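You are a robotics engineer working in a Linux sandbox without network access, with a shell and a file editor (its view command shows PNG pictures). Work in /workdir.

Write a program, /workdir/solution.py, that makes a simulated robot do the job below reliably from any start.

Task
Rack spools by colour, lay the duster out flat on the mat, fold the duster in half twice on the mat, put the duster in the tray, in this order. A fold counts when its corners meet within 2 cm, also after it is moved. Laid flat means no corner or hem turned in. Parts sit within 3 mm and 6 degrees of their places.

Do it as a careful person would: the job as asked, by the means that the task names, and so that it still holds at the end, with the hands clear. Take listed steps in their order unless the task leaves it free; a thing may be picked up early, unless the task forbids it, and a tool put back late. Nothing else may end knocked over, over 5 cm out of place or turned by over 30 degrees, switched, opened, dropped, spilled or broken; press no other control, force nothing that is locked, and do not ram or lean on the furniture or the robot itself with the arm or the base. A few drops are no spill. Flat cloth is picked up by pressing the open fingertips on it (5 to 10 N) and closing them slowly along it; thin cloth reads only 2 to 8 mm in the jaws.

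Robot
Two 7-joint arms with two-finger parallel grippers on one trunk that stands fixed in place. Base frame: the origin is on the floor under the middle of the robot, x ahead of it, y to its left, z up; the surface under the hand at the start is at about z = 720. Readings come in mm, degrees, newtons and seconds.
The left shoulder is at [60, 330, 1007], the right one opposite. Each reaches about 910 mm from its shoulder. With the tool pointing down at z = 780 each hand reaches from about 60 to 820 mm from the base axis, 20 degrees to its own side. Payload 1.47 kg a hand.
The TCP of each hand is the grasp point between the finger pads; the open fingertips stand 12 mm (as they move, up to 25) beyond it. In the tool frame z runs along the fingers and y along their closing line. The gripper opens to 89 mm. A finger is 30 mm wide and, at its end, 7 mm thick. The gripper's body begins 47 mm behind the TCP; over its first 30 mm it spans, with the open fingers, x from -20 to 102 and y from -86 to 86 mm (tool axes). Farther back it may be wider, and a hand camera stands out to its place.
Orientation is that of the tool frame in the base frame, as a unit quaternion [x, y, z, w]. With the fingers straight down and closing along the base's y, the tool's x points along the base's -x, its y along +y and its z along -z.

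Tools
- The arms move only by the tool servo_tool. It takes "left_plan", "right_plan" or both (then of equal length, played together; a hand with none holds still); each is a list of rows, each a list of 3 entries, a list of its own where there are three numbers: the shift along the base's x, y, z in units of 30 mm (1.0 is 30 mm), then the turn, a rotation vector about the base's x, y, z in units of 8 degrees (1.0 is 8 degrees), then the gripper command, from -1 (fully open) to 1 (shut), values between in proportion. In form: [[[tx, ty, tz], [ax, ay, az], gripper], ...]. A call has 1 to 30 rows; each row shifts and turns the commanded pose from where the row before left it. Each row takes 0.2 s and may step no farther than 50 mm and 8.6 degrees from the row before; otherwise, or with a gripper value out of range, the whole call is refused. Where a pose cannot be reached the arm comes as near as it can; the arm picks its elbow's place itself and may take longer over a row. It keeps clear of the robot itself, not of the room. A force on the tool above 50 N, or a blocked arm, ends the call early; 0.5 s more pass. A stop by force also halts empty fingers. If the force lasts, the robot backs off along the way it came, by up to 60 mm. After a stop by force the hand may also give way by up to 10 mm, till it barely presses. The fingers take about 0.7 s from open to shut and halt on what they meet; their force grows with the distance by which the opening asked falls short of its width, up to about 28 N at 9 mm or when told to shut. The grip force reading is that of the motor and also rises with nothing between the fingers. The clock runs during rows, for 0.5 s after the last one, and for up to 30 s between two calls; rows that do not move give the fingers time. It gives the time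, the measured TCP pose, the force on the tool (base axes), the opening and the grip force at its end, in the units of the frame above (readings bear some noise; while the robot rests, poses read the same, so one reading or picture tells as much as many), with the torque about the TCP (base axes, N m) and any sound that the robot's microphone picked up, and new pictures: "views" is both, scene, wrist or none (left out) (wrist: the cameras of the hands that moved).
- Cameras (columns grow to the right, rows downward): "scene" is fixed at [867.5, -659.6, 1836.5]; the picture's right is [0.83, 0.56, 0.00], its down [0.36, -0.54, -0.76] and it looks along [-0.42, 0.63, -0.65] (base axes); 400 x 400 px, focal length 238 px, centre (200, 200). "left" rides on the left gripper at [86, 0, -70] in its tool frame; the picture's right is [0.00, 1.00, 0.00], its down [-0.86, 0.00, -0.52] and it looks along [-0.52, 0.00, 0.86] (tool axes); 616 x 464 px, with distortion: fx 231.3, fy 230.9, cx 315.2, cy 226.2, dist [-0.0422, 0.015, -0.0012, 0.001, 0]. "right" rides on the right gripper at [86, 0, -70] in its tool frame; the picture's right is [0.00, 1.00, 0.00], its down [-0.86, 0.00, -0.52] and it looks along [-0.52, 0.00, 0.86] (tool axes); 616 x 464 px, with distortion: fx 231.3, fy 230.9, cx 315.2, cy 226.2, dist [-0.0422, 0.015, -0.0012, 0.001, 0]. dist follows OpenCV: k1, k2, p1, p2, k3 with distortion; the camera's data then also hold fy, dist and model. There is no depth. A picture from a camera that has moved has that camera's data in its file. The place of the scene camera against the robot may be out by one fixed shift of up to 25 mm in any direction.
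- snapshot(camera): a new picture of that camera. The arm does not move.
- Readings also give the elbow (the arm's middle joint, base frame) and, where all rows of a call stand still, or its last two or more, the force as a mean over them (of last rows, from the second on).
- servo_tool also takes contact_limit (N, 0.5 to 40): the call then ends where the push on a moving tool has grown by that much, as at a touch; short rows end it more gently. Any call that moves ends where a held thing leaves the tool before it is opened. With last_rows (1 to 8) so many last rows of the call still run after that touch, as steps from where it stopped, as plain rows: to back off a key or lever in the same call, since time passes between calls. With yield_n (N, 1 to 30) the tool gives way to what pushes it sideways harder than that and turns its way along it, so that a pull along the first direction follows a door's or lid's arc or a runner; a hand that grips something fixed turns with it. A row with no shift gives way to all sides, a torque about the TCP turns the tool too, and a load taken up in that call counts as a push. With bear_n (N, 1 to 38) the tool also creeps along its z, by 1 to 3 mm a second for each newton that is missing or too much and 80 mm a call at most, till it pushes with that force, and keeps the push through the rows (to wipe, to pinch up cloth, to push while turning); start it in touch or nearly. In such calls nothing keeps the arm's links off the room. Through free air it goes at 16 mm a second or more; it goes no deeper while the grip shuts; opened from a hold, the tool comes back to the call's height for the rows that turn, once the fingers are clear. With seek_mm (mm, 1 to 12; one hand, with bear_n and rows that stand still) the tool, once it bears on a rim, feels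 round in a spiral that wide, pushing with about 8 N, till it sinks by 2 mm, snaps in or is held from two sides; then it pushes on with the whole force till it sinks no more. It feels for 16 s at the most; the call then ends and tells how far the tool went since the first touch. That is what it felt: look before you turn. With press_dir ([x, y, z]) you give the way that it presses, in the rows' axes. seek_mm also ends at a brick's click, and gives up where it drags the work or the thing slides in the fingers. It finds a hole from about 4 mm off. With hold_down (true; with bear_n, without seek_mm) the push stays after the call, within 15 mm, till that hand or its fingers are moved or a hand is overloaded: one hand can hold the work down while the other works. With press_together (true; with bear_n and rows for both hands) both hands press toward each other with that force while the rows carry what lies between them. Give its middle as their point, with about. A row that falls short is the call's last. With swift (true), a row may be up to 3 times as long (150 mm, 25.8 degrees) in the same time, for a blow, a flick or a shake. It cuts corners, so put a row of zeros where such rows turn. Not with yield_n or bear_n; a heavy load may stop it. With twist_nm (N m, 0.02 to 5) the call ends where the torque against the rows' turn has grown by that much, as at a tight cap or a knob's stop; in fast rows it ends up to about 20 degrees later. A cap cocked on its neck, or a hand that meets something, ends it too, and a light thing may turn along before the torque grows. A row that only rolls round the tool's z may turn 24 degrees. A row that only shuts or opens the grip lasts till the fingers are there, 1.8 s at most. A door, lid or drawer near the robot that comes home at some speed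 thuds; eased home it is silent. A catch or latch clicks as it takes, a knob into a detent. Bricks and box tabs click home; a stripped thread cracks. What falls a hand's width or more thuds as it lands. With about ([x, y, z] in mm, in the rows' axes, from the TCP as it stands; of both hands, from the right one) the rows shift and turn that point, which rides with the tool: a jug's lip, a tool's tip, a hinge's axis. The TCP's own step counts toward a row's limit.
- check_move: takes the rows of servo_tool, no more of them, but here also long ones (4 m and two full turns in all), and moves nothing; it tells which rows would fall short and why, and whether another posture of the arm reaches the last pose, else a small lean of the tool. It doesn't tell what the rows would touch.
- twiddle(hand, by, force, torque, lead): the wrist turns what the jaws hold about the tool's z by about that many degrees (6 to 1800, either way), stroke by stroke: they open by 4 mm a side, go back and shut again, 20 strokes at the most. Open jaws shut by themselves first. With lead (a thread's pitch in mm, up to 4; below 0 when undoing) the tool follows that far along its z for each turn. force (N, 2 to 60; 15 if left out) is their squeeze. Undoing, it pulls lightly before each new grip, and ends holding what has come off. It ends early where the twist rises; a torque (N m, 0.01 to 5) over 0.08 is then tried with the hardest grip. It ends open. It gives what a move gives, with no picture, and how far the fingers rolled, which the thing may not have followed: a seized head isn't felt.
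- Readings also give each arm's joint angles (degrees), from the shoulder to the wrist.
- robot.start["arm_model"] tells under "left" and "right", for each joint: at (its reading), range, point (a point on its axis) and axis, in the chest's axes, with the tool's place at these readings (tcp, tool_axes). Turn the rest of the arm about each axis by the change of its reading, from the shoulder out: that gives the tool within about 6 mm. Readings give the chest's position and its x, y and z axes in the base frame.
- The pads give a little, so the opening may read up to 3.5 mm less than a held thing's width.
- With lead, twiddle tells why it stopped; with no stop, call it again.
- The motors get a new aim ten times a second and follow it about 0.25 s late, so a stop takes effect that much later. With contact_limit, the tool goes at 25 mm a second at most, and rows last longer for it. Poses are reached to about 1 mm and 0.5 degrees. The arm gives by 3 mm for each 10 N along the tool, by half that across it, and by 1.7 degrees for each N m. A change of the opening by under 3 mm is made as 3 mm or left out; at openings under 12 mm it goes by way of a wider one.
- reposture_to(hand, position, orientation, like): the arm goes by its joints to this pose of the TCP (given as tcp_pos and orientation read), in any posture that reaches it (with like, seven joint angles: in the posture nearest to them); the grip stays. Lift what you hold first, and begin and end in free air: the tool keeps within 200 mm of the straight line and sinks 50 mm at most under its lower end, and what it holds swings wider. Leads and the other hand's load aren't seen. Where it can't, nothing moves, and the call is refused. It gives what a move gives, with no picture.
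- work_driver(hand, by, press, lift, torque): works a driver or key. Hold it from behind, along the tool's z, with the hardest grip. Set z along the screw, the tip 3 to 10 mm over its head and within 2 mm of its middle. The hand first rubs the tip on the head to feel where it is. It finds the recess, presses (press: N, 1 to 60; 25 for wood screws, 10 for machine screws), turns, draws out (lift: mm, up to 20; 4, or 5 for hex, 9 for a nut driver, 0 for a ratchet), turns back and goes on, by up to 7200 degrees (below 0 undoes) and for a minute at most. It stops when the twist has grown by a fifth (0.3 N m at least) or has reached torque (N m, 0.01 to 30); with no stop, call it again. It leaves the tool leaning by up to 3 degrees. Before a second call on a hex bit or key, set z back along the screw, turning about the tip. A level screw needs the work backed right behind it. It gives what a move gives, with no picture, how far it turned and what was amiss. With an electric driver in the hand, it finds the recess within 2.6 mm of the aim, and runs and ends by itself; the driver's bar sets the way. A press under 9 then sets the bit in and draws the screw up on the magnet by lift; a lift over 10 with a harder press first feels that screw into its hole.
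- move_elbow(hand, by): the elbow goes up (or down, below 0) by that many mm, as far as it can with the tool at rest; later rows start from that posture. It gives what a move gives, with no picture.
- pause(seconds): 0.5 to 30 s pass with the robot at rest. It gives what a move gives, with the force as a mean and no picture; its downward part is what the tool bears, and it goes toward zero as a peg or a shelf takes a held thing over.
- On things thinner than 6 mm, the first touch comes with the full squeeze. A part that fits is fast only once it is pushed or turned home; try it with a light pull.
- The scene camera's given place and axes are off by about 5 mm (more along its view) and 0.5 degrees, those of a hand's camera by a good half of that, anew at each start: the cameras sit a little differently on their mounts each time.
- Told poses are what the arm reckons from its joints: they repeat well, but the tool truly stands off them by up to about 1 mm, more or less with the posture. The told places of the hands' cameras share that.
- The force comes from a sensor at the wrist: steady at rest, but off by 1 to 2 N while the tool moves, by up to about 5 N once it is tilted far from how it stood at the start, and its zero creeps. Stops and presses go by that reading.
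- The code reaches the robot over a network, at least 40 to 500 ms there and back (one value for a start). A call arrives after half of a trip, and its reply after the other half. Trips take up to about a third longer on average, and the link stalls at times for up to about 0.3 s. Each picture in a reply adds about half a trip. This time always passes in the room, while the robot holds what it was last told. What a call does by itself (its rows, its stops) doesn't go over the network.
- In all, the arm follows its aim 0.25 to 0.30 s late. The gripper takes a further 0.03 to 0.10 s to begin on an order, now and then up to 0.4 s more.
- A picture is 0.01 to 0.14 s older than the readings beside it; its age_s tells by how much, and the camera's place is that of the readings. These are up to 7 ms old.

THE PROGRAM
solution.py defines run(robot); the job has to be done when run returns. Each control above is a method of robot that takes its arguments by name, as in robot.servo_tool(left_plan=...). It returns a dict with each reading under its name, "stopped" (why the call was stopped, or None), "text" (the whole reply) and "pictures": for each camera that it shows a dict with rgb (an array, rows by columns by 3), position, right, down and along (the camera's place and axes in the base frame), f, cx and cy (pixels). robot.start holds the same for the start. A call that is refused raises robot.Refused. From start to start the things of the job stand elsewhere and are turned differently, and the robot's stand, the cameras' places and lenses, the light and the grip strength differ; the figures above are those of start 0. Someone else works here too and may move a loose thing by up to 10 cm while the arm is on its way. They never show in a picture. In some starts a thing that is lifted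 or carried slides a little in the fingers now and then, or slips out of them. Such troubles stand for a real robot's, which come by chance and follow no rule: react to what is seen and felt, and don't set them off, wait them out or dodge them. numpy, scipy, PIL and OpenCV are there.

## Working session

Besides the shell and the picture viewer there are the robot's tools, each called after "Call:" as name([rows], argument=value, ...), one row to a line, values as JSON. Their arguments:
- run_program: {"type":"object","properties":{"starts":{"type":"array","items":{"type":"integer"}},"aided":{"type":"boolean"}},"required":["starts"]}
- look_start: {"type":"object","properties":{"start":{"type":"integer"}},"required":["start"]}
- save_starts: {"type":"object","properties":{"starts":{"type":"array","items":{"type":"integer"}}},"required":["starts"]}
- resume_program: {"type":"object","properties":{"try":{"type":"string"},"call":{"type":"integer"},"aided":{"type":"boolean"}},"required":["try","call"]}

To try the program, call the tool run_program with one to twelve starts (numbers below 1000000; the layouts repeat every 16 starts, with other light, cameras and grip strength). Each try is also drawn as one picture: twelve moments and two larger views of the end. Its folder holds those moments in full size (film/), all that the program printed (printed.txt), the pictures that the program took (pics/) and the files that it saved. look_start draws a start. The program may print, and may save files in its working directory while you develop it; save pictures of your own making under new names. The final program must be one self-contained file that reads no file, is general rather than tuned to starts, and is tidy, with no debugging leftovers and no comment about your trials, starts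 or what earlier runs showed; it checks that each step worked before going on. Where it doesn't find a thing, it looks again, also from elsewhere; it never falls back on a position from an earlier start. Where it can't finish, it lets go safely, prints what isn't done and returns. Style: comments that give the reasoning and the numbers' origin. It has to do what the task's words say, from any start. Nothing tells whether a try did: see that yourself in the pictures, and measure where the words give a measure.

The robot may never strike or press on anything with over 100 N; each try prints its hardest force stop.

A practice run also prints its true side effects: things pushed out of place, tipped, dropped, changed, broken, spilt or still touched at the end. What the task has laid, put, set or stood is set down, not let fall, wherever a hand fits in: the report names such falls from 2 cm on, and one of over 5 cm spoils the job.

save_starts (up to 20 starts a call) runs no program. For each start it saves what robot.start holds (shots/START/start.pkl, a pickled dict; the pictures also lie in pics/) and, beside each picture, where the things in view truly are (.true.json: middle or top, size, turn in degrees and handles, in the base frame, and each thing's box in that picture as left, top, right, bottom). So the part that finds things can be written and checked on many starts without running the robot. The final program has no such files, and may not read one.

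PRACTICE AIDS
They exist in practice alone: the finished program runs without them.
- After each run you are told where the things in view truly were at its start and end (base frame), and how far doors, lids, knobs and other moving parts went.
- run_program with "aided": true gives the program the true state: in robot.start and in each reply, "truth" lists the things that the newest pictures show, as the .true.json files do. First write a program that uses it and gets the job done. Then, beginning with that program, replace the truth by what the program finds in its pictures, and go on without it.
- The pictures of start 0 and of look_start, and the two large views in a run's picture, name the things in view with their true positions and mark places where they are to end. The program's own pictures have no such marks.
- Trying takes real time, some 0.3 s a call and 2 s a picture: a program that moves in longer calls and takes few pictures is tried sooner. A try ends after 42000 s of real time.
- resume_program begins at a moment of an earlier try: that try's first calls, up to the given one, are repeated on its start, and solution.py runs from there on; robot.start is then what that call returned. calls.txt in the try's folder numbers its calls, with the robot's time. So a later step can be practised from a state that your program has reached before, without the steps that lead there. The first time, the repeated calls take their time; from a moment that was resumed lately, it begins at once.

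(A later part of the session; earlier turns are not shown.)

```bash
cd /workdir; ls; wc -l src/*; cat src/c_cloth.py
```

```text
__pycache__
dev
mk.sh
pics
runs
shots
solution.py
src
start0
   51 src/_res.py
  228 src/a_core.py
  194 src/b_see.py
  127 src/c_bench.py
  504 src/c_cloth.py
  399 src/d_spool.py
   14 src/r1.py
   24 src/r2.py
   27 src/r3.py
   30 src/r4.py
   24 src/r5.py
   28 src/r6.py
   22 src/r9.py
   77 src/z_dev.py
 1749 total


# The duster's hems, long and short, as the cameras see them when it lies flat.
HEMS = np.array([291.0, 273.0])


class Duster:
    def __init__(self, arms, mat):
        self.arms, self.mat = arms, V(*mat[:2])
        self.tray, self.hems = None, HEMS
        self.folded, self.bias = False, True

    def held(self, h):
        return self.arms.asked[h] == 0 and 1.5 < self.arms.gap(h) < 14

    def rise(self, *hands):
        arms = self.arms
        low = [h for h in hands if arms.pos(h)[2] < 825]
        if low:
            arms.move({h: dict(z=835, lean=lean_for(h, V(*arms.pos(h)[:2], 835), base=arms.yaw_lean(h)[1], limit=638)) for h in low})

    def survey(self, tag=""):
        self.rise(L, R)
        views = look_from(self.arms, {h: (*(self.mat + V(-45, 130 * SIDE[h])), 1070, 25 * SIDE[h]) for h in HANDS})
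        o = Outline(views, self.mat)
        say_cloth("LOOK " + tag, o)  # dev
        return o

    def pinch_aim(self, h, xy, z, yaw, w):
        """Both fingertips must bear, so the hand leans only square to their closing line: to reach, or to lift its camera off the rack."""
        lean = lean_for(h, V(*xy, 750), along=direction(yaw), limit=634)
        leans = [lean - direction(yaw) * more for more in (0, 10, 20)]
        return tips_at(xy, z, yaw, next((a for a in leans if self.arms.room(**tips_at(xy, MAT_Z, yaw, a, w)) > 8), lean), w)

    def can_pinch(self, h, xy, yaw, w):
        """Within reach, with room for the hand and no finger on the tray's rim."""
        aim = self.pinch_aim(h, xy, MAT_Z, yaw, w)
        fingers = from_tray(self.tray, [xy + direction(yaw) * a + direction(yaw + 90) * b for a in (-15, 15) for b in (-w / 2 - 8, 0, w / 2 + 8)])
        return (yaw_room(h, yaw, xy) > 5 and -40 < aim["lean"] @ direction(yaw) < 19 and (fingers.max() < 102 or fingers.min() > 118)
                and self.arms.room(**aim) > 3 and all(stretch_of(h, aim["p"] + V(0, 0, up), aim["lean"]) < 644 for up in (0, 60)))

    def pinch_yaw(self, h, xy, best, w, slack=24):
        """The yaw nearest to the best one at which the hand can pinch here; None if there is none."""
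        yaws = (wind(h, best + off, xy) for off in sorted(range(-slack, slack + 1, 12), key=abs))
        return next((yaw for yaw in yaws if self.can_pinch(h, xy, yaw, w)), None)

    def nip(self, spots, w):
        """spots: hand -> (xy, yaw). Presses the open fingertips on the cloth and shuts them slowly. Gives the hands that caught none."""
        arms = self.arms
        def aims(height):
            return {h: self.pinch_aim(h, xy, MAT_Z + height, yaw, w) for h, (xy, yaw) in spots.items()}
        still = {h: {} for h in spots}
        if any(arms.pos(h)[2] > 800 for h in spots):
            arms.travel(aims(85))
        else:
            arms.move({h: dict(d=V(0, 0, 15)) for h in spots}, {h: dict(w=w) for h in spots}, may_stop=True)
        arms.move(aims(26))
        arms.move(aims(2), step=5, contact_limit=12, may_stop=True)
        for _ in range(3):
            arms.move(still | {"rows": 3}, bear_n=7)
            arms.move(still, {h: dict(w=min(arms.asked[h], 18)) for h in spots} | {"rows": 3}, {h: dict(w=0) for h in spots}, bear_n=7, may_stop=True)
            if all(arms.gap(h) < 14 for h in spots):
                break
        say(f"pinch w{w}", spots)  # dev
        return [h for h in spots if not self.held(h)]

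    def pinch(self, h, xy, best_yaw, w, onward, slack=24):
        """After a miss, tries again a little farther on and wider. Gives the yaw."""
        for k in range(3):
            spot, wide = xy + onward * k, min(w + 5 * k, 84)
            yaw = self.pinch_yaw(h, spot, best_yaw, wide, slack)
            if yaw is None:
                raise Trouble("the hand can't get at the duster")
            if not self.nip({h: (spot, yaw)}, wide):
                return yaw
        raise Trouble("the fingers found no cloth")

    def carry(self, *legs, **options):
        hands = [h for h in HANDS if any(h in leg for leg in legs) and self.held(h)]
        self.arms.move(*legs, **options)
        if any(self.arms.gap(h) < 0.8 for h in hands):
            raise Trouble("the duster slipped")

    def hold_at(self, h, xy, height, yaw, w=0):
        """The aim for the fingertips at this height over the mat, leaning only as far as the reach needs."""
        return tips_at(xy, MAT_Z + height, yaw, lean_for(h, V(*xy, MAT_Z + height + 26)), w)

    def let_go(self, *hands):
        self.arms.move({h: dict(w=40) for h in hands}, {h: {} for h in hands},
                       {h: dict(d=V(0, 0, 40 * (self.arms.pos(h)[2] < 900))) for h in hands} | {"step": 15}, may_stop=True)
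        self.rise(*hands)

    @staticmethod
    def arc(length):
        """(run, height) points that lay a hanging length down so that its end trails and nothing piles up."""
        return [(length * (np.sin(a) + 0.06 * a), 5 + length * np.cos(a) * (1 - 0.25 * np.sin(2 * a))) for a in np.radians(np.arange(0, 91, 15))]

    def tauten(self, most, back):
        """Draws the hands apart until the cloth pulls, then gives some slack again."""
        arms = self.arms
        u = unit((arms.tips(L) - arms.tips(R)) * [1, 1, 0])
        self.carry({h: dict(d=u * SIDE[h] * most / 2) for h in HANDS} | {"step": 2.5}, contact_limit=2.5, may_stop=True)
        say("taut", HANDS)  # dev
        self.carry({h: dict(d=-u * SIDE[h] * back / 2) for h in HANDS})
        return norm((arms.tips(L) - arms.tips(R))[:2])

    def glance(self, h, tag=""):
        """The outline as one hand sees it while the other keeps hold."""
        self.rise(h)
        p = V(*(self.mat + V(-70, 70 * SIDE[h])), 1030)
        self.arms.travel({h: dict(p=p, yaw=0, lean=lean_for(h, p), w=OPEN)}, {h: {}, "rows": 2}, views="wrist")
        self.arms.tidy(h)
        o = Outline([self.arms.view(h)], self.mat)
        say_cloth(tag, o)  # dev
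        return o

    def drag(self, strokes, press=None):
        """strokes: hand -> (from, to, yaw). Shut fingertips press lightly and take the top layer along; they slip once it is taut.
        press: hand -> a shift after which they press once more."""
        arms = self.arms

        def aim(h, height):
            a, b, yaw = strokes[h]
            lean = lean_for(h, V(*max((a, b), key=lambda q: norm(q - SHOULDER[h][:2])), 750), limit=632)
            edge = direction(yaw) * np.clip(2 * lean @ direction(yaw), -13, 13)
            return tips_at(a + edge, MAT_Z + height, yaw, lean, 0)
        still = {h: {} for h in strokes}
        arms.travel({h: aim(h, 90) for h in strokes})
        arms.move({h: aim(h, 25) for h in strokes})
        arms.move({h: aim(h, 2) for h in strokes}, step=5, contact_limit=12, may_stop=True)
        arms.move(still | {"rows": 3}, bear_n=3)
        arms.move({h: dict(d=V(*(s[1] - s[0]), 0)) for h, s in strokes.items()}, step=5, bear_n=3, contact_limit=15, may_stop=True)
        say("drag", strokes)  # dev
        if press:
            arms.move({h: dict(d=V(0, 0, 5)) for h in press}, still, {h: dict(d=V(*d, 0)) for h, d in press.items()}, still,
                      {h: dict(d=V(0, 0, -4)) for h in press}, step=5, may_stop=True)
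            arms.move(still | {"rows": 4}, bear_n=7)
        arms.move({h: dict(d=V(0, 0, 90)) for h in strokes})

    def park(self, h):
        self.rise(h)
        p = V(self.mat[0] - 120, SIDE[h] * max(SIDE[h] * self.mat[1] + 400, 250), 1000)
        self.arms.travel({h: dict(p=p, yaw=90 * SIDE[h], lean=(0, 0), w=OPEN)})
        self.arms.tidy(h)

    def search(self):
        """Finds the duster anywhere on the bench, and gives its outline from straight above."""
        self.park(R)
        self.rise(L)
        try:
            self.tray = find_tray(self.arms, self.mat)
        except Trouble:
            if self.tray is None:
                raise
        for place in ((-60, 180), (-60, -50), (-60, 400), (80, 120)):
            try:
                o = Outline([look_down(self.arms, self.mat + place, 1100)], self.mat, TABLE_Z + 2)
                for back, z in ((0, 930), (40, 1030), (80, 1110))[int(o.area > 30000):]:
                    o = Outline([look_down(self.arms, o.centre - V(0, back), z)], self.mat, TABLE_Z + 2)
                    if o.whole:
                        break
                say_cloth("found", o)  # dev
                return o
            except Trouble:
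                pass
        raise Trouble("the duster is not in sight")

    def corner_yaw(self, tip, inward):
        """The left hand's yaw for a pinch that closes across this corner; None if it can't get there."""
        return self.pinch_yaw(L, tip + inward * 21, heading(inward), 50)

    def take_tip(self, h, tip, inward):
        self.pinch(h, tip + inward * 21, heading(inward), 40, inward * 6)

    def take_hold(self, o):
        """The left hand takes a corner or, where none lies free, the top layer. True if it is a corner."""
        def cost(c):
            wrong = o.area > 0.6 * HEMS.prod() and ((c - o.centre).prod() > 0) != self.bias
            return 100 * wrong + 500 * (self.corner_yaw(c, o.wedge(c, 26)[0]) is None)
        tip, inward = o.best_corner(cost)
        say(f"corner {tip.round()} out {heading(-inward):.0f}")  # dev
        if not self.folded and self.corner_yaw(tip, inward) is not None:
            self.take_tip(L, *self.draw_out(tip, inward))
            return True
        tip = o.corners()[0]
        inward = unit(o.centre - tip)
        self.pinch(L, tip + inward * 50 if self.folded else o.centre, heading(inward), 56, inward * 8, 180)
        self.folded = False
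        return False

    def draw_out(self, tip, inward):
        """Slides a corner clear of the heap, so that the pinch takes no other layer with it. Gives the corner anew."""
        end = tip - inward * 45
        if from_tray(self.tray, end) < 135 or not all(end - self.mat > (-215, -160)) or end[0] > self.mat[0] + 200:
            return tip, inward
        self.drag({L: (tip + inward * 14, end, self.corner_yaw(tip, inward))})
        o = Outline([look_down(self.arms, tip, 930)], self.mat, TABLE_Z + 2)
        tip = o.sharpen(max(o.rim, key=lambda c: -c @ inward - 0.3 * norm(c - end)))
        return tip, o.wedge(tip, 26)[0]

    def shake(self, hands, *ways):
        """Shakes out the folds that lock each other in the hanging cloth: quick jerks, then swings at its own pace of 0.8 s."""
        jerks, swings = (70, -140, 140, -140, 140, -140, 70), (70, -70, -70, 70) * 3
        steps = [way * s for way in ways for s in jerks] + [ways[0] * s for s in swings]
        self.carry(*[{h: dict(d=V(*d, 0)) for h in hands} for d in steps], step=149, swift=True)
        self.carry({h: {} for h in hands} | {"rows": 8})

    def trail(self):
        """Hangs the duster from the left hand and trails it over the mat; gives the far tip, which then is a corner, and the way in."""
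        arms, mat = self.arms, self.mat
        hang = V(470, mat[1] + 20)
        lean = lean_for(L, V(*hang + (70, -70), MAT_Z + 456))
        self.carry({L: dict(d=V(0, 0, 48)), "step": 20}, {L: self.hold_at(L, arms.tips(L)[:2] * 0.6 + hang * 0.4, 300, arms.yaw_lean(L)[0])},
                   {L: tips_at(hang, MAT_Z + 430, 270, lean, 0)})
        self.shake([L], V(1, 0), V(0, 1))
        start = mat + V(-70, -100)
        self.carry({L: self.hold_at(L, start, 400, 270)}, *[{L: self.hold_at(L, start + V(0, run), height, 270)} for run, height in self.arc(350)], step=30)
        o = self.glance(R, "trail")
        held = arms.tips(L)[:2]
        tip = max(o.polygon, key=lambda c: norm(c - held) - 0.3 * max(o.wedge(c, 25)[1], 100))
        say(f"tip {tip.round()} angle {o.wedge(tip)[1]:.0f} length {norm(tip - held):.0f}")  # dev
        return tip, o.wedge(tip)[0]

    def double(self, o):
        """Takes two opposite corners, draws them apart and lays the duster down as a triangle; the left hand keeps hold."""
        arms, mat = self.arms, self.mat
        trusted, least = self.take_hold(o), 378

        def both(x, height):
            return {h: self.hold_at(h, mat + V(x, 35 + SIDE[h] * span / 2), height, 270 if h == L else -90) for h in HANDS}
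        for _ in range(6):
            self.park(R)
            tip, inward = self.trail()
            if not trusted or norm(tip - arms.tips(L)[:2]) < 300:
                self.let_go(L)
                self.park(R)
                self.take_tip(L, tip, inward)
                trusted = True
                continue
            self.pinch(R, tip + inward * 22, heading(-inward), 56, inward * 8)
            span = norm((arms.tips(L) - arms.tips(R))[:2]) - 15
            self.carry({h: dict(d=V(0, -SIDE[h] * 7, 40)) for h in HANDS} | {"step": 20}, both(min(520 - mat[0], 0), 250), step=30)
            span = self.tauten(max(400 - span, 20), 25)
            say(f"span {span + 25:.0f}")  # dev
            self.shake(HANDS, V(1, 0))
            if span + 25 > least:
                self.bias = span + 25 > 383
                self.carry(both(80, 240), *[both(80 - run, height) for run, height in self.arc(195)], step=30)
                self.let_go(R)
                return
            self.let_go(R)
            trusted, least = False, least - 20
        raise Trouble("the duster stays bunched")

    def take_across(self, tip, inward):
        """The right hand pinches a corner with its fingers closing along the diagonal."""
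        self.pinch(R, tip + inward * 52, heading(perp(inward)), 48, inward * 4)

    def take_apex(self):
        """Two corners lie at the triangle's apex: swings the upper one aside about the held corner and pinches it."""
        first = self.glance(R, "triangle")
        apex = first.rim[np.argmax(first.rim[:, 0])]
        hem = apex - self.arms.tips(L)[:2]
        back, hem = np.clip(norm(hem) - 180, 55, 90), unit(hem)
        spot = apex - hem * back - perp(hem) * 45
        for k in range(3):
            self.drag({R: (spot, spot + perp(hem) * (60 if k == 0 else 45), 0)})
            o = self.glance(R, "drawn")
            tip = o.sharpen(o.rim[np.argmax(o.rim @ (perp(hem) + 0.5 * hem))])
            clear = np.linalg.norm(first.rim - tip, axis=1).min()
            say(f"advance {clear:.0f}")  # dev
            if clear > 50 - 12 * k:
                return self.take_across(tip, o.wedge(tip)[0])
        raise Trouble("the upper corner does not come free")

    def spread(self):
        """Lifts the duster by the two neighbouring corners that the hands hold, and lays it out away from the robot."""
        arms, mat = self.arms, self.mat
        grip, edge = arms.tips(L)[:2], (arms.tips(L) - arms.tips(R))[:2]
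        span, turn = norm(edge) - 10, 87 - heading(edge)
        yaw = {h: arms.yaw_lean(h)[0] for h in HANDS}

        def both(xy, height, part, up):
            across = direction(87 - turn * (1 - part))
            at = {L: xy, R: xy - across * span}
            base = {L: -perp(across) * min(60 * up, np.degrees(np.arcsin(np.clip((xy[0] - 215) / 273, 0, 1)))), R: across * 45 * up}
            yaws = {L: yaw[L] + turn * part, R: yaw[R] + turn * part + 45 * up}
            z = {L: MAT_Z + height, R: MAT_Z + height - 25 * up}
            return {h: tips_at(at[h], z[h], yaws[h], lean_for(h, V(*at[h], z[h] + 26), base=base[h]), 0) for h in HANDS}
        hang, start = V(510, mat[1] + 146), mat + V(-157, 146)
        self.carry(both(grip, 60, 0, 0.1) | {"step": 20}, both((grip + hang) / 2, 200, 0.5, 0.6), both(hang, 320, 1, 1), step=30)
        span = self.tauten(max(280 - span, 20), 10)
        self.shake(HANDS, V(1, 0))
        arms.call("snapshot", camera="scene"); say_cloth("hanging"); say_joints()  # dev
        self.carry(both(start, 290, 1, 1), {h: {} for h in HANDS} | {"rows": 4})
        legs = []
        for run, height in ((0, 262), (22, 225), (80, 190), (150, 155), (215, 112), (265, 62), (295, 15)):
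            up = height / 270
            legs.append(both(start + V(run, 0), height, 1, up) | {R: both(start + V(run * 0.92, 0), max(height, 50), 1, up)[R]})
        self.carry(*legs, step=30)
        out = direction(yaw[R] + turn + 90)
        xy = arms.tips(R)[:2] - out * 31
        lean = lean_for(R, V(*xy, 750), base=out * 20)
        self.carry({L: dict(z=arms.pos(L)[2] - 12), R: tips_at(xy, MAT_Z + 5, yaw[R] + turn, lean, 0), "step": 9})
        arms.move({R: dict(w=30, d=V(0, 0, 4)), "rows": 3}, {R: dict(d=V(*-out * 20, 60)), "step": 15}, may_stop=True)
        self.unpinch(L)

    def take_far_corners(self, o):
        right, left = o.tips()[1:3]
        self.take_tip(L, left, o.wedge(left)[0])
        self.take_across(right, o.wedge(right)[0])

    def unpinch(self, h):
        """Opens the fingers while they press down, so that they draw the pinched ridge flat again."""
        self.arms.move({h: {}, "rows": 3}, bear_n=5)
        self.arms.move({h: dict(w=36, d=V(0, 0, -2.2)), "rows": 4}, {h: dict(w=50, d=V(0, 0, -2.3)), "rows": 3}, may_stop=True)
        say("unpinch", HANDS)  # dev
        self.arms.move({h: dict(d=V(0, 0, 90))}, may_stop=True)

    def smooth(self):
        """Strokes the corners outward until the duster lies flat in the mat's middle. Gives its corners."""
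        done, faults = [], []
        for k in range(10):
            o = self.survey(f"smooth {k}")
            q, dent, where = o.frame()
            sides = np.linalg.norm(q - np.roll(q, -1, 0), axis=1)
            hems = HEMS if sides[0] + sides[2] > sides[1] + sides[3] else HEMS[::-1]
            home = self.mat + V(0, 164 - hems[1] / 2) + SQUARE * (hems / 2 + 2)
            off = home.mean(0) - o.centre
            placed = abs(q - self.mat).max() < 178 and q[:, 1].min() > self.mat[1] - 150
            fault = max(dent, (np.tile(hems, 2) - sides).max() / 2)
            say(f"sides {sides.round()} dent {dent:.0f} at {(where - o.centre).round()} off {off.round()} fault {fault:.1f}")  # dev
            if placed and fault < 5:
                self.hems = hems
                return q
            faults.append(fault)
            if o.area < 0.55 * HEMS.prod() or k == 9 or (k > 2 and fault > max(0.8 * faults[-3], 6.5)):
                break
            tips = o.tips()
            turn = heading(V(np.sum(SQUARE * hems * tips), np.sum((SQUARE * hems)[:, ::-1] * (-1, 1) * tips)))
            axes = np.array([direction(turn), direction(turn + 90)])
            moves = (np.maximum(hems / 2 + 4 - SQUARE * ((tips - tips.mean(0)) @ axes.T), 0) * SQUARE) @ axes
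            pair = max(((0, 2), (1, 3)), key=lambda p: sum(norm(moves[i]) for i in p) * (0.5 if [p] == done[-1:] else 1))
            if (norm(off) > 45 or (not placed and fault < 5)) and set(done[-2:]) != {(0, 3), (1, 2)}:
                pair, moves = next(p for p in ((0, 3), (1, 2))[::1 if off[0] < 0 else -1] if [p] != done[-1:]), home - tips
            say(f"pair {pair}")  # dev
            done.append(pair)
            strokes, press = {}, {}
            for h, i in zip((R, L), pair):
                inward = o.wedge(tips[i], 26)[0]
                spot = tips[i] + inward * 10
                strokes[h] = spot, self.mat + np.clip(spot + moves[i] - self.mat, (-170, -160), 170), wind(h, heading(inward) + (90 if i % 2 else -90), spot)
                press[h] = -inward * 12
            self.drag(strokes, press)
        raise Trouble("the duster does not come flat")

    def sweep_off(self, h, way):
        """Lets go of a crease and slides off it, so that the fingers take no cloth up with them."""
        xy, yaw = self.arms.tips(h)[:2] + way * 35, self.arms.yaw_lean(h)[0]
        self.arms.move({h: dict(w=30)}, {h: {}}, *[{h: self.hold_at(h, xy, height, yaw, 30)} for height in (8, 88)], step=15, may_stop=True)

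    def take_middles(self, q):
        """Pinches the middles of the side hems. A miss may have dragged the hem, so that hand looks again."""
        missed, across = HANDS, perp(unit(q[1] - q[0] + q[2] - q[3]))
        for k in range(3):
            spots = {}
            for h in missed:
                if k:
                    self.let_go(h)
                near, far = (self.glance(h, "missed").corners() if k else q)[[3, 2] if h == L else [0, 1]]
                xy = (near + far) / 2 - across * SIDE[h] * 14
                spots[h] = xy, wind(h, heading(across * SIDE[h]), xy)
            missed = self.nip(spots, 56 + 3 * k)
            if not missed:
                return
        raise Trouble("the fingers do not catch a hem")

    def fold_once(self, q):
        arms = self.arms
        self.take_middles(q)
        self.folded = True
        half = self.hems[0] / 2 + 2.5
        span = norm((arms.tips(L) - arms.tips(R))[:2])

        def both(run, height):
            return {h: self.hold_at(h, self.mat + V(run - 170, 33 + SIDE[h] * span / 2), height, 90 * SIDE[h]) for h in HANDS}
        self.carry({h: dict(d=V(0, 0, 50)) for h in HANDS}, {h: self.hold_at(h, arms.tips(h)[:2], half + 5, arms.yaw_lean(h)[0]) for h in HANDS},
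                   both(0, half + 5), {h: {} for h in HANDS} | {"rows": 5}, step=20)
        angles = np.radians(np.arange(15, 91, 15))
        self.carry(*[both((half - 23) * np.sin(a) + 25 * a, 8 + (half - 23) * np.cos(a)) for a in angles], step=20)
        self.sweep_off(R, V(1, 0))
        o = self.glance(R, "fold 1")
        q = o.corners()
        depth = np.ptp(o.rim[abs(o.rim[:, 1] - q[0][1] - 45) < 25] @ perp(unit(q[3] - q[0])))
        say(f"width {norm(q[3] - q[0]):.0f} depth {depth:.0f} right {norm(q[1] - q[0]):.0f}")  # dev
        if abs(norm(q[3] - q[0]) - self.hems[1]) > 15 or abs(depth - half) > 9:
            raise Trouble("the first fold is askew")
        return q[0], q[3]

    def fold_again(self, right, left):
        arms = self.arms
        v = unit(left - right)
        u = -perp(v)
        grip, yaw = arms.tips(L)[:2], arms.yaw_lean(L)[0]
        radius = (grip - (left + right) / 2) @ v + 2.5
        turn = []
        for deg in range(15, 181, 15):
            c, s = direction(deg)
            xy = grip + v * radius * (c - 1) + u * (5 * deg / 180 - radius * s * np.cos(np.radians(25)))
            turn.append({L: self.hold_at(L, xy, 8 + radius * s * np.sin(np.radians(25)), yaw + deg)})
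        self.park(R)
        self.carry(*turn, step=20, turn=6)
        self.sweep_off(L, u)

    def packet(self, xy):
        """Looks at the twice folded duster about this spot. Gives its outline, if its four corners lie together."""
        self.rise(L)
        o = Outline([look_down(self.arms, xy, 950)], self.mat, MAT_Z + 4)
        if norm(o.centre - xy) > 45:
            o = Outline([look_down(self.arms, o.centre, 950)], self.mat, MAT_Z + 4)
        say_cloth(f"packet {o.area / (HEMS.prod() / 4):.2f}", o)  # dev
        if not 0.86 < o.area / (HEMS.prod() / 4) < 1.14:
            raise Trouble("the duster is not folded in four")
        short, size = o.layers()
        over = size - self.hems[::-1] / 2
        say(f"layers {short} over {over.round(1)}")  # dev
        if norm(short) > 16.5 or not -3 < over[0] < 7 or over[1] > 11.5:
            raise Trouble("the corners do not meet")
        return o

    def pat(self, xy, yaw):
        """Presses a tip down that the pinch has left curled up."""
        self.arms.travel({L: self.pinch_aim(L, xy, MAT_Z + 70, yaw, 0)})
        self.arms.move({L: self.pinch_aim(L, xy, MAT_Z + 10, yaw, 0)}, step=10)
        self.arms.move({L: {}, "rows": 8}, bear_n=8)
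        self.arms.move({L: dict(d=V(0, 0, 90))})

    def stow(self):
        arms = self.arms
        xy = self.mat + V(-80, -35)
        for _ in range(3):
            self.tray = find_tray(arms, self.mat)
            o = self.packet(xy)
            if from_tray(self.tray, o.rim).max() < 106:
                return
            q = o.corners()
            way, diagonal = unit(q[2] - q[0]), norm(q[2] - q[0])
            spot = q[2] - way * 22
            yaw = self.pinch(L, spot, heading(-way), 84, -way * 2, 0)
            trailing = unit(unit(self.tray[:2] - o.centre) + 0.2 * way)
            goal = self.tray[:2] + trailing * (diagonal / 2 - 22)
            run = norm(goal - spot)
            try:
                self.carry(*[{L: self.pinch_aim(L, goal + (spot - goal) * min(left / run, 1), MAT_Z + height, yaw, 0)}
                             for left, height in ((run - 20, 45), (70, 45), (20, 22), (0, 5))], step=15)
            except Trouble:
                xy = arms.tips(L)[:2] - trailing * 80
                self.let_go(L)
                continue
            self.let_go(L)
            xy = self.tray[:2]
            q = Outline([look_down(arms, xy, 950)], self.mat, MAT_Z + 4).corners()
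            say_cloth("packet released")  # dev
            for spot in (goal, q[0] + unit(q[2] - q[0]) * 14):
                if self.can_pinch(L, spot, yaw, 0):
                    self.pat(spot, yaw)
        raise Trouble("the duster does not go into the tray")

    def put_aside(self):
        """After trouble: lowers what the hands still hold onto the mat, lets go, and brings both hands up."""
        arms = self.arms
        high = [h for h in HANDS if self.held(h) and arms.tips(h)[2] > MAT_Z + 25]
        low = [h for h in HANDS if arms.pos(h)[2] < 825 or arms.asked[h] == 0]
        with suppress(Trouble):
            if high:
                arms.move({h: self.hold_at(h, self.mat + V(-50, 20 + 120 * SIDE[h]), 15, arms.yaw_lean(h)[0]) for h in high}, step=20, may_stop=True)
        with suppress(Trouble):
            if low:
                self.let_go(*low)
        arms.withdraw()

    def fold_and_stow(self, attempts=10):
        """True once the duster is seen folded in the tray. After any trouble it starts anew from how the duster then lies."""
        relaid = False
        for _ in range(attempts):
            try:
                o = self.search()
                relaid = not relaid and self.bias and not self.folded and o.area > 0.8 * HEMS.prod()
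                if relaid:
                    say("* relay")  # dev
                    self.take_far_corners(o)
                else:
                    self.double(o)
                    self.take_apex()
                self.spread()
                q = self.smooth()
                say("FLAT")  # dev
                self.fold_again(*self.fold_once(q))
                self.stow()
                return True
            except Trouble as trouble:
                say("TROUBLE " + str(trouble), HANDS)  # dev
                self.put_aside()
        return False
```

```bash
cd /workdir; cat src/a_core.py src/b_see.py
```

```text
from contextlib import suppress
from itertools import combinations

import numpy as np
import cv2
from scipy.optimize import least_squares, linear_sum_assignment
from scipy.spatial.transform import Rotation as Rot

L, R = HANDS = ("left", "right")
SIDE = {L: 1.0, R: -1.0}
OTHER = {L: R, R: L}
SHOULDER = {L: np.array([60.0, 330.0, 1007.0]), R: np.array([60.0, -330.0, 1007.0])}
DOWN = Rot.from_quat([0, 1, 0, 0])
OPEN = 89.0
TABLE_Z = 720.0
MAT_Z = 723.0
SQUARE = np.array([[-1.0, -1.0], [1.0, -1.0], [1.0, 1.0], [-1.0, 1.0]])


class Trouble(Exception):
    """A step did not work out; the caller lets go, looks again and decides anew."""


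def V(*a):
    return np.array(a, float)


def norm(v):
    return float(np.linalg.norm(v))


def unit(v):
    return np.asarray(v, float) / (norm(v) + 1e-12)


def perp(v):
    return V(-v[1], v[0])


def heading(v):
    return float(np.degrees(np.arctan2(v[1], v[0])))


def direction(deg):
    return V(np.cos(np.radians(deg)), np.sin(np.radians(deg)))


def wrap(deg):
    return (deg + 180) % 360 - 180


def attitude(yaw, lean=(0, 0)):
    """Tool orientation. yaw: the heading the hand camera looks to. lean: the way (xy) and degrees the fingertips swing out."""
    return Rot.from_rotvec([lean[1], -lean[0], 0], degrees=True) * Rot.from_euler("z", yaw, degrees=True) * DOWN


def azimuth(h, p):
    return heading(np.asarray(p[:2]) - SHOULDER[h][:2])


def wind(h, yaw, p):
    """The yaw's value within the one turn that the last joint allows; its stop lies where the camera faces the shoulder."""
    return azimuth(h, p) + (yaw - azimuth(h, p)) % 360 - (0 if h == L else 360)


def yaw_room(h, yaw, p):
    """Degrees left between this (wound) yaw and the last joint's nearer stop."""
    rel = (yaw - azimuth(h, p)) * SIDE[h]
    return min(rel, 360 - rel) - 5


def stretch_of(h, p, lean):
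    """Shoulder to wrist, mm. The wrist lies 247 mm up the tool and 76 mm toward the shoulder; 648 is the arm's full stretch."""
    z = attitude(0, lean).apply([0, 0, 1])
    w = np.asarray(p, float) - 247 * z - SHOULDER[h]
    return norm(w - 76 * unit(w - (w @ z) * z))


def lean_for(h, p, along=None, base=(0, 0), limit=628):
    """The least outward lean (only along the given line, if any) that brings p within reach."""
    out = unit(np.asarray(p[:2], float) - SHOULDER[h][:2])
    if along is not None:
        out = along * np.sign(along @ out)
    for a in range(0, 81, 2):
        lean = base + out * a
        if stretch_of(h, p, lean) <= limit:
            break
    return lean


def tip_length(w):
    """How far the fingertips stand beyond the TCP; the linkage swings them forward as they shut."""
    return float(np.interp(w, [0, 36, 50, 70, 84, 89], [26, 25, 23.5, 19.7, 15, 12]))


def tips_at(xy, z, yaw, lean, w):
    """The aim that puts the middle of the fingertips over xy and their lowest edge at z."""
    ax = attitude(yaw, lean).as_matrix()
    tip = ax[:, 2] * tip_length(w)
    low = abs(ax[2, 0]) * 15 + abs(ax[2, 1]) * (w / 2 + 7)
    return dict(p=V(xy[0] - tip[0], xy[1] - tip[1], z + low - tip[2]), yaw=yaw, lean=V(*lean), w=w)


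def apart(a, b):
    """The room between two hands (place, yaw, lean), each taken as two balls: its body and its camera."""
    a, b = (pose[:3] + attitude(pose[3], pose[4:6]).apply([[0, 0, -60], [75, 0, -60]]) for pose in (a, b))
    return (np.linalg.norm(a[:, None] - b, axis=2) - np.add.outer((60, 30), (60, 30))).min()


class Arms:
    """Moves the hands through lists of aims, and keeps the newest readings and pictures."""

    def __init__(self, robot):
        self.robot = robot
        self.last = robot.pause(seconds=0.5)
        self.pictures = dict(robot.start["pictures"])
        self.mount = {h: np.zeros(6) for h in HANDS}
        self.asked = {h: 0.0 if self.gap(h) < 12 else self.gap(h) for h in HANDS}
        self.rack = None

    def view(self, h):
        return View(self.pictures[h], self.mount[h])

    def pos(self, h):
        return V(*self.last[h + "_tcp_pos"])

    def rot(self, h):
        return Rot.from_quat(self.last[h + "_orientation"])

    def gap(self, h):
        return self.last[h + "_grip_width"]

    def force(self, h):
        return V(*self.last[h + "_ft_force"])

    def tips(self, h):
        return self.pos(h) + self.rot(h).apply([0, 0, tip_length(self.gap(h))])

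    def yaw_lean(self, h):
        z = self.rot(h).apply([0, 0, 1])
        lean = unit(z[:2]) * np.degrees(np.arccos(np.clip(-z[2], -1, 1)))
        yaw = heading((attitude(0, lean) * DOWN.inv()).inv().apply(self.rot(h).apply([-1, 0, 0])))
        by_joint = azimuth(h, self.pos(h)) + (180 + self.last[h + "_joint angles"][6]) * SIDE[h]
        return by_joint + wrap(yaw - by_joint), lean

    def call(self, name, **kw):
        reply = getattr(self.robot, name)(**kw)
        self.pictures.update(reply.get("pictures") or {})
        if name not in ("snapshot", "check_move"):
            self.last = reply
        return reply

    def room(self, p, yaw, lean, w):
        """How far a hand's body stays above the height of the tray's rim, and all of the hand from the filled rack."""
        if self.rack is None:
            return 99.0
        rail = [[x, y * (55 + 0.35 * w), -47] for x in (-20, 20) for y in (-1, 1)]
        camera = [[x, y, z] for x in (60, 102) for y in (-20, 20) for z in (-47, -90)]
        tips = [[x, y * (w / 2 + 7), tip_length(w)] for x in (-15, 15) for y in (-1, 1)]
        pts = p + attitude(yaw, lean).apply(rail + camera + tips)
        a, b = self.rack
        foot = a + np.outer(np.clip((pts - a) @ unit(b - a), 0, norm(b - a)), unit(b - a))
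        aside = np.linalg.norm((pts - foot)[:, :2], axis=1)
        return min(pts[:-4, 2].min() - TRAY_RIM_Z, np.maximum(aside - 30, pts[:, 2] - a[2]).min())

    def rows(self, legs, step, turn):
        """A leg maps hands to aims: p (place), z (height), d (shift), yaw, lean, w (opening); "rows" and "step" slow it."""
        path = {h: [np.r_[self.pos(h), self.yaw_lean(h)[0], self.yaw_lean(h)[1], self.asked[h]]] for h in HANDS}
        for leg in legs:
            goal, n = {}, leg.get("rows", 1)
            for h in HANDS:
                g, aim = path[h][-1].copy(), leg.get(h, {})
                g[:3] = aim.get("p", g[:3]) + aim.get("d", 0)
                g[2], g[3], g[4:6], g[6] = aim.get("z", g[2]), aim.get("yaw", g[3]), aim.get("lean", g[4:6]), aim.get("w", g[6])
                e = g - path[h][-1]
                n = max(n, int(np.ceil(norm(e[:3]) / leg.get("step", step))), int(np.ceil((abs(e[3]) + norm(e[4:6])) / turn)))
                goal[h] = g
            for h in HANDS:
                path[h] += list(np.linspace(path[h][-1], goal[h], n + 1)[1:])
        rows = {h: [] for h in HANDS if any(h in leg for leg in legs)}
        for h in rows:
            rooms = [min(self.room(a[:3], a[3], a[4:6], a[6]), apart(a, b)) for a, b in zip(path[h], path[OTHER[h]])]
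            if min(rooms) < 8: log("   ~ room", _state["n"] + 2, h, round(rooms[0]), round(min(rooms)), path[h][np.argmin(rooms)].round().tolist())  # dev
            if min(rooms) < min(rooms[0], 1) - 1:
                raise Trouble("a hand has no room for its move")
            for a, b in zip(path[h], path[h][1:]):
                spin = (attitude(b[3], b[4:6]) * attitude(a[3], a[4:6]).inv()).as_rotvec(degrees=True)
                rows[h].append([((b - a)[:3] / 30).tolist(), (spin / 8).tolist(), float(np.clip(1 - 2 * b[6] / OPEN, -1, 1))])
        return rows

    def move(self, *legs, step=40.0, turn=8.0, views="none", may_stop=False, **options):
        """Plays the legs. A stop or a pose out of reach raises Trouble, unless a stop is what the move is for."""
        rows = self.rows(legs, step, turn)
        total = len(next(iter(rows.values())))
        for i in range(0, total, 30):
            plan = {h + "_plan": rows[h][i:i + 30] for h in rows}
            reply = self.call("servo_tool", views=views if i + 30 >= total else "none", **plan, **options)
            short = "out of reach" in reply["text"]
            for h in rows:
                self.asked[h] = (1 - plan[h + "_plan"][-1][2]) * OPEN / 2
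                if (short or reply["stopped"]) and abs(self.asked[h] - self.gap(h)) > 8 and self.asked[h] > 0:
                    self.asked[h] = self.gap(h) if self.gap(h) > 12 else 0.0
            if short or (reply["stopped"] and not may_stop):
                raise Trouble(reply["stopped"] or "out of reach")
            if reply["stopped"]:
                break
        return reply

    def travel(self, *legs, **options):
        """A quick move through free air; the still row at its end stops it from cutting the corner."""
        return self.move(*legs, {h: {} for h in HANDS if any(h in leg for leg in legs)}, step=100, turn=22, swift=True, **options)

    def tidy(self, h):
        """In high, free air: puts right an elbow that has drifted aside or a wrist that has turned over; either would soon meet a joint's stop."""
        joints, p = self.last[h + "_joint angles"], self.pos(h)
        if abs(joints[2]) > 60 or abs(joints[4]) > 75:
            like = [-SIDE[h] * azimuth(h, p), 10, 0, 100, 0, 75, wrap((self.yaw_lean(h)[0] - azimuth(h, p)) * SIDE[h] - 180)]
            with suppress(self.robot.Refused):
                self.call("reposture_to", hand=h, position=p.tolist(), orientation=self.rot(h).as_quat().tolist(), like=like)
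            log("   tidy", h, joints, self.last[h + "_joint angles"])  # dev

    def withdraw(self):
        """Opens both hands and lifts them clear, as far as they get."""
        for h in HANDS:
            with suppress(Trouble):
                self.move({h: dict(w=max(self.gap(h), 40))}, {h: dict(z=max(self.pos(h)[2], 930), lean=lean_for(h, V(*self.pos(h)[:2], 930)))})
            if self.pos(h)[2] > 880:
                self.tidy(h)


def level(xy, z):
    xy = np.asarray(xy, float)
    return np.concatenate([xy, np.full(xy.shape[:-1] + (1,), z)], -1)


class View:
    """One picture with its camera: maps between pixels and the base frame."""

    def __init__(self, pic, mount=(0, 0, 0, 0, 0, 0)):
        """mount: how far the camera sits off its told place, in its own axes: three shifts (mm), three turns (degrees)."""
        self.rgb = np.asarray(pic["rgb"])
        told = np.array([pic["right"], pic["down"], pic["along"]], float)
        self.eye = V(*pic["position"]) + V(*mount[:3]) @ told
        self.axes = Rot.from_rotvec(mount[3:], degrees=True).as_matrix().T @ told
        self.K = np.array([[pic["f"], 0, pic["cx"] - 0.5], [0, pic.get("fy", pic["f"]), pic["cy"] - 0.5], [0, 0, 1.0]])
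        self.dist = np.array(pic.get("dist", np.zeros(5)), float)

    def pixels(self, pts):
        q = (np.asarray(pts, float) - self.eye) @ self.axes.T
        depth = np.maximum(q[..., 2], 1e-6)
        x, y = q[..., 0] / depth, q[..., 1] / depth
        outside = x * x + y * y > 4.0
        x, y = np.where(outside, 3.0, x), np.where(outside, 3.0, y)
        r2 = x * x + y * y
        k1, k2, p1, p2, k3 = self.dist
        k = 1 + r2 * (k1 + r2 * (k2 + r2 * k3))
        u = x * k + 2 * p1 * x * y + p2 * (r2 + 2 * x * x)
        v = y * k + p1 * (r2 + 2 * y * y) + 2 * p2 * x * y
        return np.stack([self.K[0, 0] * u + self.K[0, 2], self.K[1, 1] * v + self.K[1, 2]], -1)

    def rays(self, px):
        n = cv2.undistortPointsIter(np.asarray(px, float).reshape(-1, 1, 2), self.K, self.dist, None, None, (3, 20, 1e-9)).reshape(-1, 2)
        return np.c_[n, np.ones(len(n))] @ self.axes

    def on_plane(self, px, z):
        d = self.rays(px)
        return self.eye + d * ((z - self.eye[2]) / d[:, 2])[:, None]

    def sample(self, pts):
        """The colours at these points of the room (an array of rows by columns by 3), and which of them the picture shows."""
        px = self.pixels(pts).astype(np.float32)
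        return cv2.remap(self.rgb, px, None, cv2.INTER_CUBIC), cv2.remap(self.clear(), px, None, cv2.INTER_LINEAR) == 255

    def clear(self):
        """Pixels that the hand's own open fingers and body leave free."""
        v, u = np.indices(self.rgb.shape[:2])
        du, dv = abs(u - self.K[0, 2]), v - self.K[1, 2]
        return ((dv < 35) | ((du < 66) & (dv < 170))).astype(np.uint8) * 255


class Plan:
    """A grid on a level z, rows along x and columns along y, onto which pictures are redrawn as seen from straight above."""

    def __init__(self, centre, half, z, scale=1.0):
        half = np.broadcast_to(half, 2)
        self.z, self.scale = z, scale
        self.origin = np.asarray(centre[:2], float) - half
        self.xy = np.stack(np.meshgrid(*[self.origin[i] + scale * np.arange(int(2 * half[i] / scale) + 1) for i in (0, 1)], indexing="ij"), -1)

    def draw(self, view):
        """The picture on this grid, and where it shows anything."""
        return view.sample(level(self.xy, self.z))

    def mm(self, col_row):
        return self.origin + self.scale * np.asarray(col_row, float)[..., ::-1]

    def cell(self, xy):
        return ((np.asarray(xy, float)[..., :2] - self.origin) / self.scale)[..., ::-1]


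def yellowness(rgb):
    c = rgb.astype(np.float32) + 4
    return (c[..., 0] + c[..., 1] - 2 * c[..., 2]) / c.sum(-1)


def largest(mask):
    n, label, stats, _ = cv2.connectedComponentsWithStats(mask.astype(np.uint8))
    return label == 1 + np.argmax(stats[1:, 4]) if n > 1 else mask


class Outline:
    """The duster's shape on the table, from one or two pictures."""

    def __init__(self, views, mat, z=724.5):
        self.views = views
        self.plan = plan = Plan(mat[:2] + V(0, 170), (320, 440), z)
        votes, seen = 0, 0
        on_mat = abs(plan.xy - mat[:2]).max(-1) < 176
        for view in views:
            rgb, clear = plan.draw(view)
            soft = cv2.GaussianBlur(rgb, (0, 0), 1.0)
            yellow = yellowness(soft)
            sheen = cv2.erode(((yellow > 0.28) | (on_mat & (yellow > 0.05))).astype(np.uint8), np.ones((5, 5))) > 0
            votes = votes + (clear & ((yellow > 0.28) | sheen) & (soft[..., 1] > 0.62 * soft[..., 0]))
            seen = seen + clear.astype(int)
        mask = cv2.morphologyEx(((votes == seen) & (seen > 0)).astype(np.uint8), cv2.MORPH_OPEN, np.ones((3, 3)))
        rims = cv2.findContours(mask, cv2.RETR_EXTERNAL, cv2.CHAIN_APPROX_NONE)[0]
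        if not rims or max(map(cv2.contourArea, rims)) < 3000:
            raise Trouble("the duster is not in view")
        rim = max(rims, key=cv2.contourArea)
        self.mask = cv2.drawContours(np.zeros_like(mask), [rim], -1, 1, -1)
        self.area = float(self.mask.sum())
        self.whole = not np.any(cv2.dilate(self.mask, np.ones((7, 7))) & (seen == 0))
        self.centre = plan.xy[self.mask > 0].mean(0)
        self.depth = cv2.distanceTransform(self.mask, cv2.DIST_L2, 5)
        self.rim = plan.mm(rim[:, 0])
        self.polygon = plan.mm(cv2.approxPolyDP(rim, 6.0, True)[:, 0])
        if cv2.contourArea(self.polygon.astype(np.float32), True) < 0:
            self.polygon = self.polygon[::-1]

    def inside(self, xy):
        """How far a point lies within the outline, 0 if outside."""
        c, r = np.round(self.plan.cell(xy)).astype(int)
        return float(self.depth[r, c]) if 0 <= r < self.depth.shape[0] and 0 <= c < self.depth.shape[1] else 0.0

    def wedge(self, tip, radius=40):
        """The way into the cloth from a point of the rim, and the angle that the cloth fills there."""
        pts = self.plan.xy[self.mask > 0]
        near = pts[np.linalg.norm(pts - tip, axis=1) < radius]
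        return unit(near.mean(0) - tip), len(near) / (np.pi * radius ** 2) * 360

    def corners(self):
        """The four rim points that span the most: near right, far right, far left, near left."""
        hull = cv2.approxPolyDP(cv2.convexHull(self.rim.astype(np.float32)), 1.5, True)[:, 0].astype(float)
        quads = hull[np.array(list(combinations(range(len(hull)), 4)))]
        d1, d2 = quads[:, 2] - quads[:, 0], quads[:, 3] - quads[:, 1]
        quad = quads[np.argmax(abs(d1[:, 0] * d2[:, 1] - d1[:, 1] * d2[:, 0]))]
        quad = quad[np.argsort([heading(c - quad.mean(0)) for c in quad])]
        return np.roll(quad, -np.argmax([np.sum(np.roll(quad, -k, 0) * SQUARE) for k in range(4)]), 0)

    def tips(self):
        """The same four corners of a nearly open duster, also where one only peeps out from a pleat: the sharp bends near the diagonals."""
        disc = cv2.getStructuringElement(cv2.MORPH_ELLIPSE, (33, 33)).astype(np.float32)
        col, row = self.plan.cell(self.rim).round().astype(int).T
        angle = cv2.filter2D(self.mask.astype(np.float32), -1, disc * 360 / disc.sum())[row, col]
        box = cv2.boxPoints(cv2.minAreaRect(self.rim.astype(np.float32)))
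        rim, ways = self.rim - box.mean(0), [unit(max(box - box.mean(0), key=lambda c: c @ way)) for way in SQUARE]
        return np.array([self.rim[np.argmin(angle + 2 * abs(rim @ perp(u)) - rim @ u)] for u in ways])

    def best_corner(self, cost=lambda c: 0):
        """The rim point most like a true corner: square close up and farther in, and standing well out. With the way in from it."""
        def fault(c):
            return abs(self.wedge(c, 12)[1] - 100) + abs(self.wedge(c, 26)[1] - 90) - 0.25 * norm(c - self.centre) + cost(c)
        tip = min(map(self.sharpen, self.polygon), key=fault)
        return tip, self.wedge(tip, 26)[0]

    def sharpen(self, rough):
        """The very tip of the bend near this point of the rim."""
        inward = self.wedge(rough, 26)[0]
        return min(self.rim[np.linalg.norm(self.rim - rough, axis=1) < 10], key=lambda c: c @ inward)

    def frame(self):
        """Where the straight lines along the four sides cross; the most that the rim falls short of a crossing or a side, and where."""
        quad, lines, faults = self.corners(), [], []
        for a, b in zip(quad, np.roll(quad, -1, 0)):
            u = unit(b - a)
            along, inward = (self.rim - a) @ u, (self.rim - a) @ perp(u)
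            side = (along > 12) & (along < norm(b - a) - 12) & (abs(inward) < 45)
            if side.sum() < 20:
                return quad, 99.0, a
            keep = side
            for _ in range(4):
                line = np.polyfit(along[keep], inward[keep], 1)
                off = inward - np.polyval(line, along)
                keep = side & (off < np.percentile(off[side], 60) + 0.5)
            lines.append((a + perp(u) * line[1], u + perp(u) * line[0]))
            faults.append((off[side].max(), self.rim[side][off[side].argmax()]))
        quad = np.array([p + d * np.linalg.solve(np.c_[d, -e], q - p)[0] for (p, d), (q, e) in zip(lines, np.roll(lines, 1, 0))])
        faults += [(gaps.min() - 2, self.rim[gaps.argmin()]) for gaps in np.linalg.norm(self.rim - quad[:, None], axis=2)]
        return quad, *max(faults, key=lambda fault: fault[0])

    def layers(self):
        """For a folded duster, on the two sides that meet at its near right corner: how far the top ends short, and the width across."""
        tip, found = self.corners()[0], []
        for end, sign in zip(self.corners()[[1, 3]], (1, -1)):
            u = unit(end - tip)
            along, across = (self.rim - tip) @ u, (self.rim - tip) @ perp(u)
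            near = (along > 15) & (along < 75) & (abs(across) < 20)
            slope, shift = np.polyfit(along[near], across[near], 1)
            p, u = tip + perp(u) * shift, unit(u + perp(u) * slope)
            inward, steps = perp(u) * sign, []
            along, across = np.arange(15, 61.0)[:, None, None], np.arange(40.0)[:, None]
            for slope in np.arange(-0.2, 0.11, 0.05):
                xy = p + along * u + (across + slope * along) * inward
                grey = self.views[0].sample(level(xy, self.plan.z + 1))[0][..., :2].mean((0, 2))
                beyond = np.r_[grey[8:], [grey[-1]] * 4]
                rise = (grey[4:] - grey[:-4] - 0.5 * (beyond - grey[4:]).clip(0)) / grey[4:]
                steps += [(r, at) for r, at in zip(rise, across[2:-2, 0]) if at + slope * 60 > 6]
            rise, at = max(steps)
            depth = (self.rim[abs((self.rim - p) @ u - 35) < 10] - p) @ inward
            found.append((at if rise > 0.028 else 0.0, np.median(depth[depth > 70]) - np.median(depth[depth < 70])))
        return np.array(found).T
```

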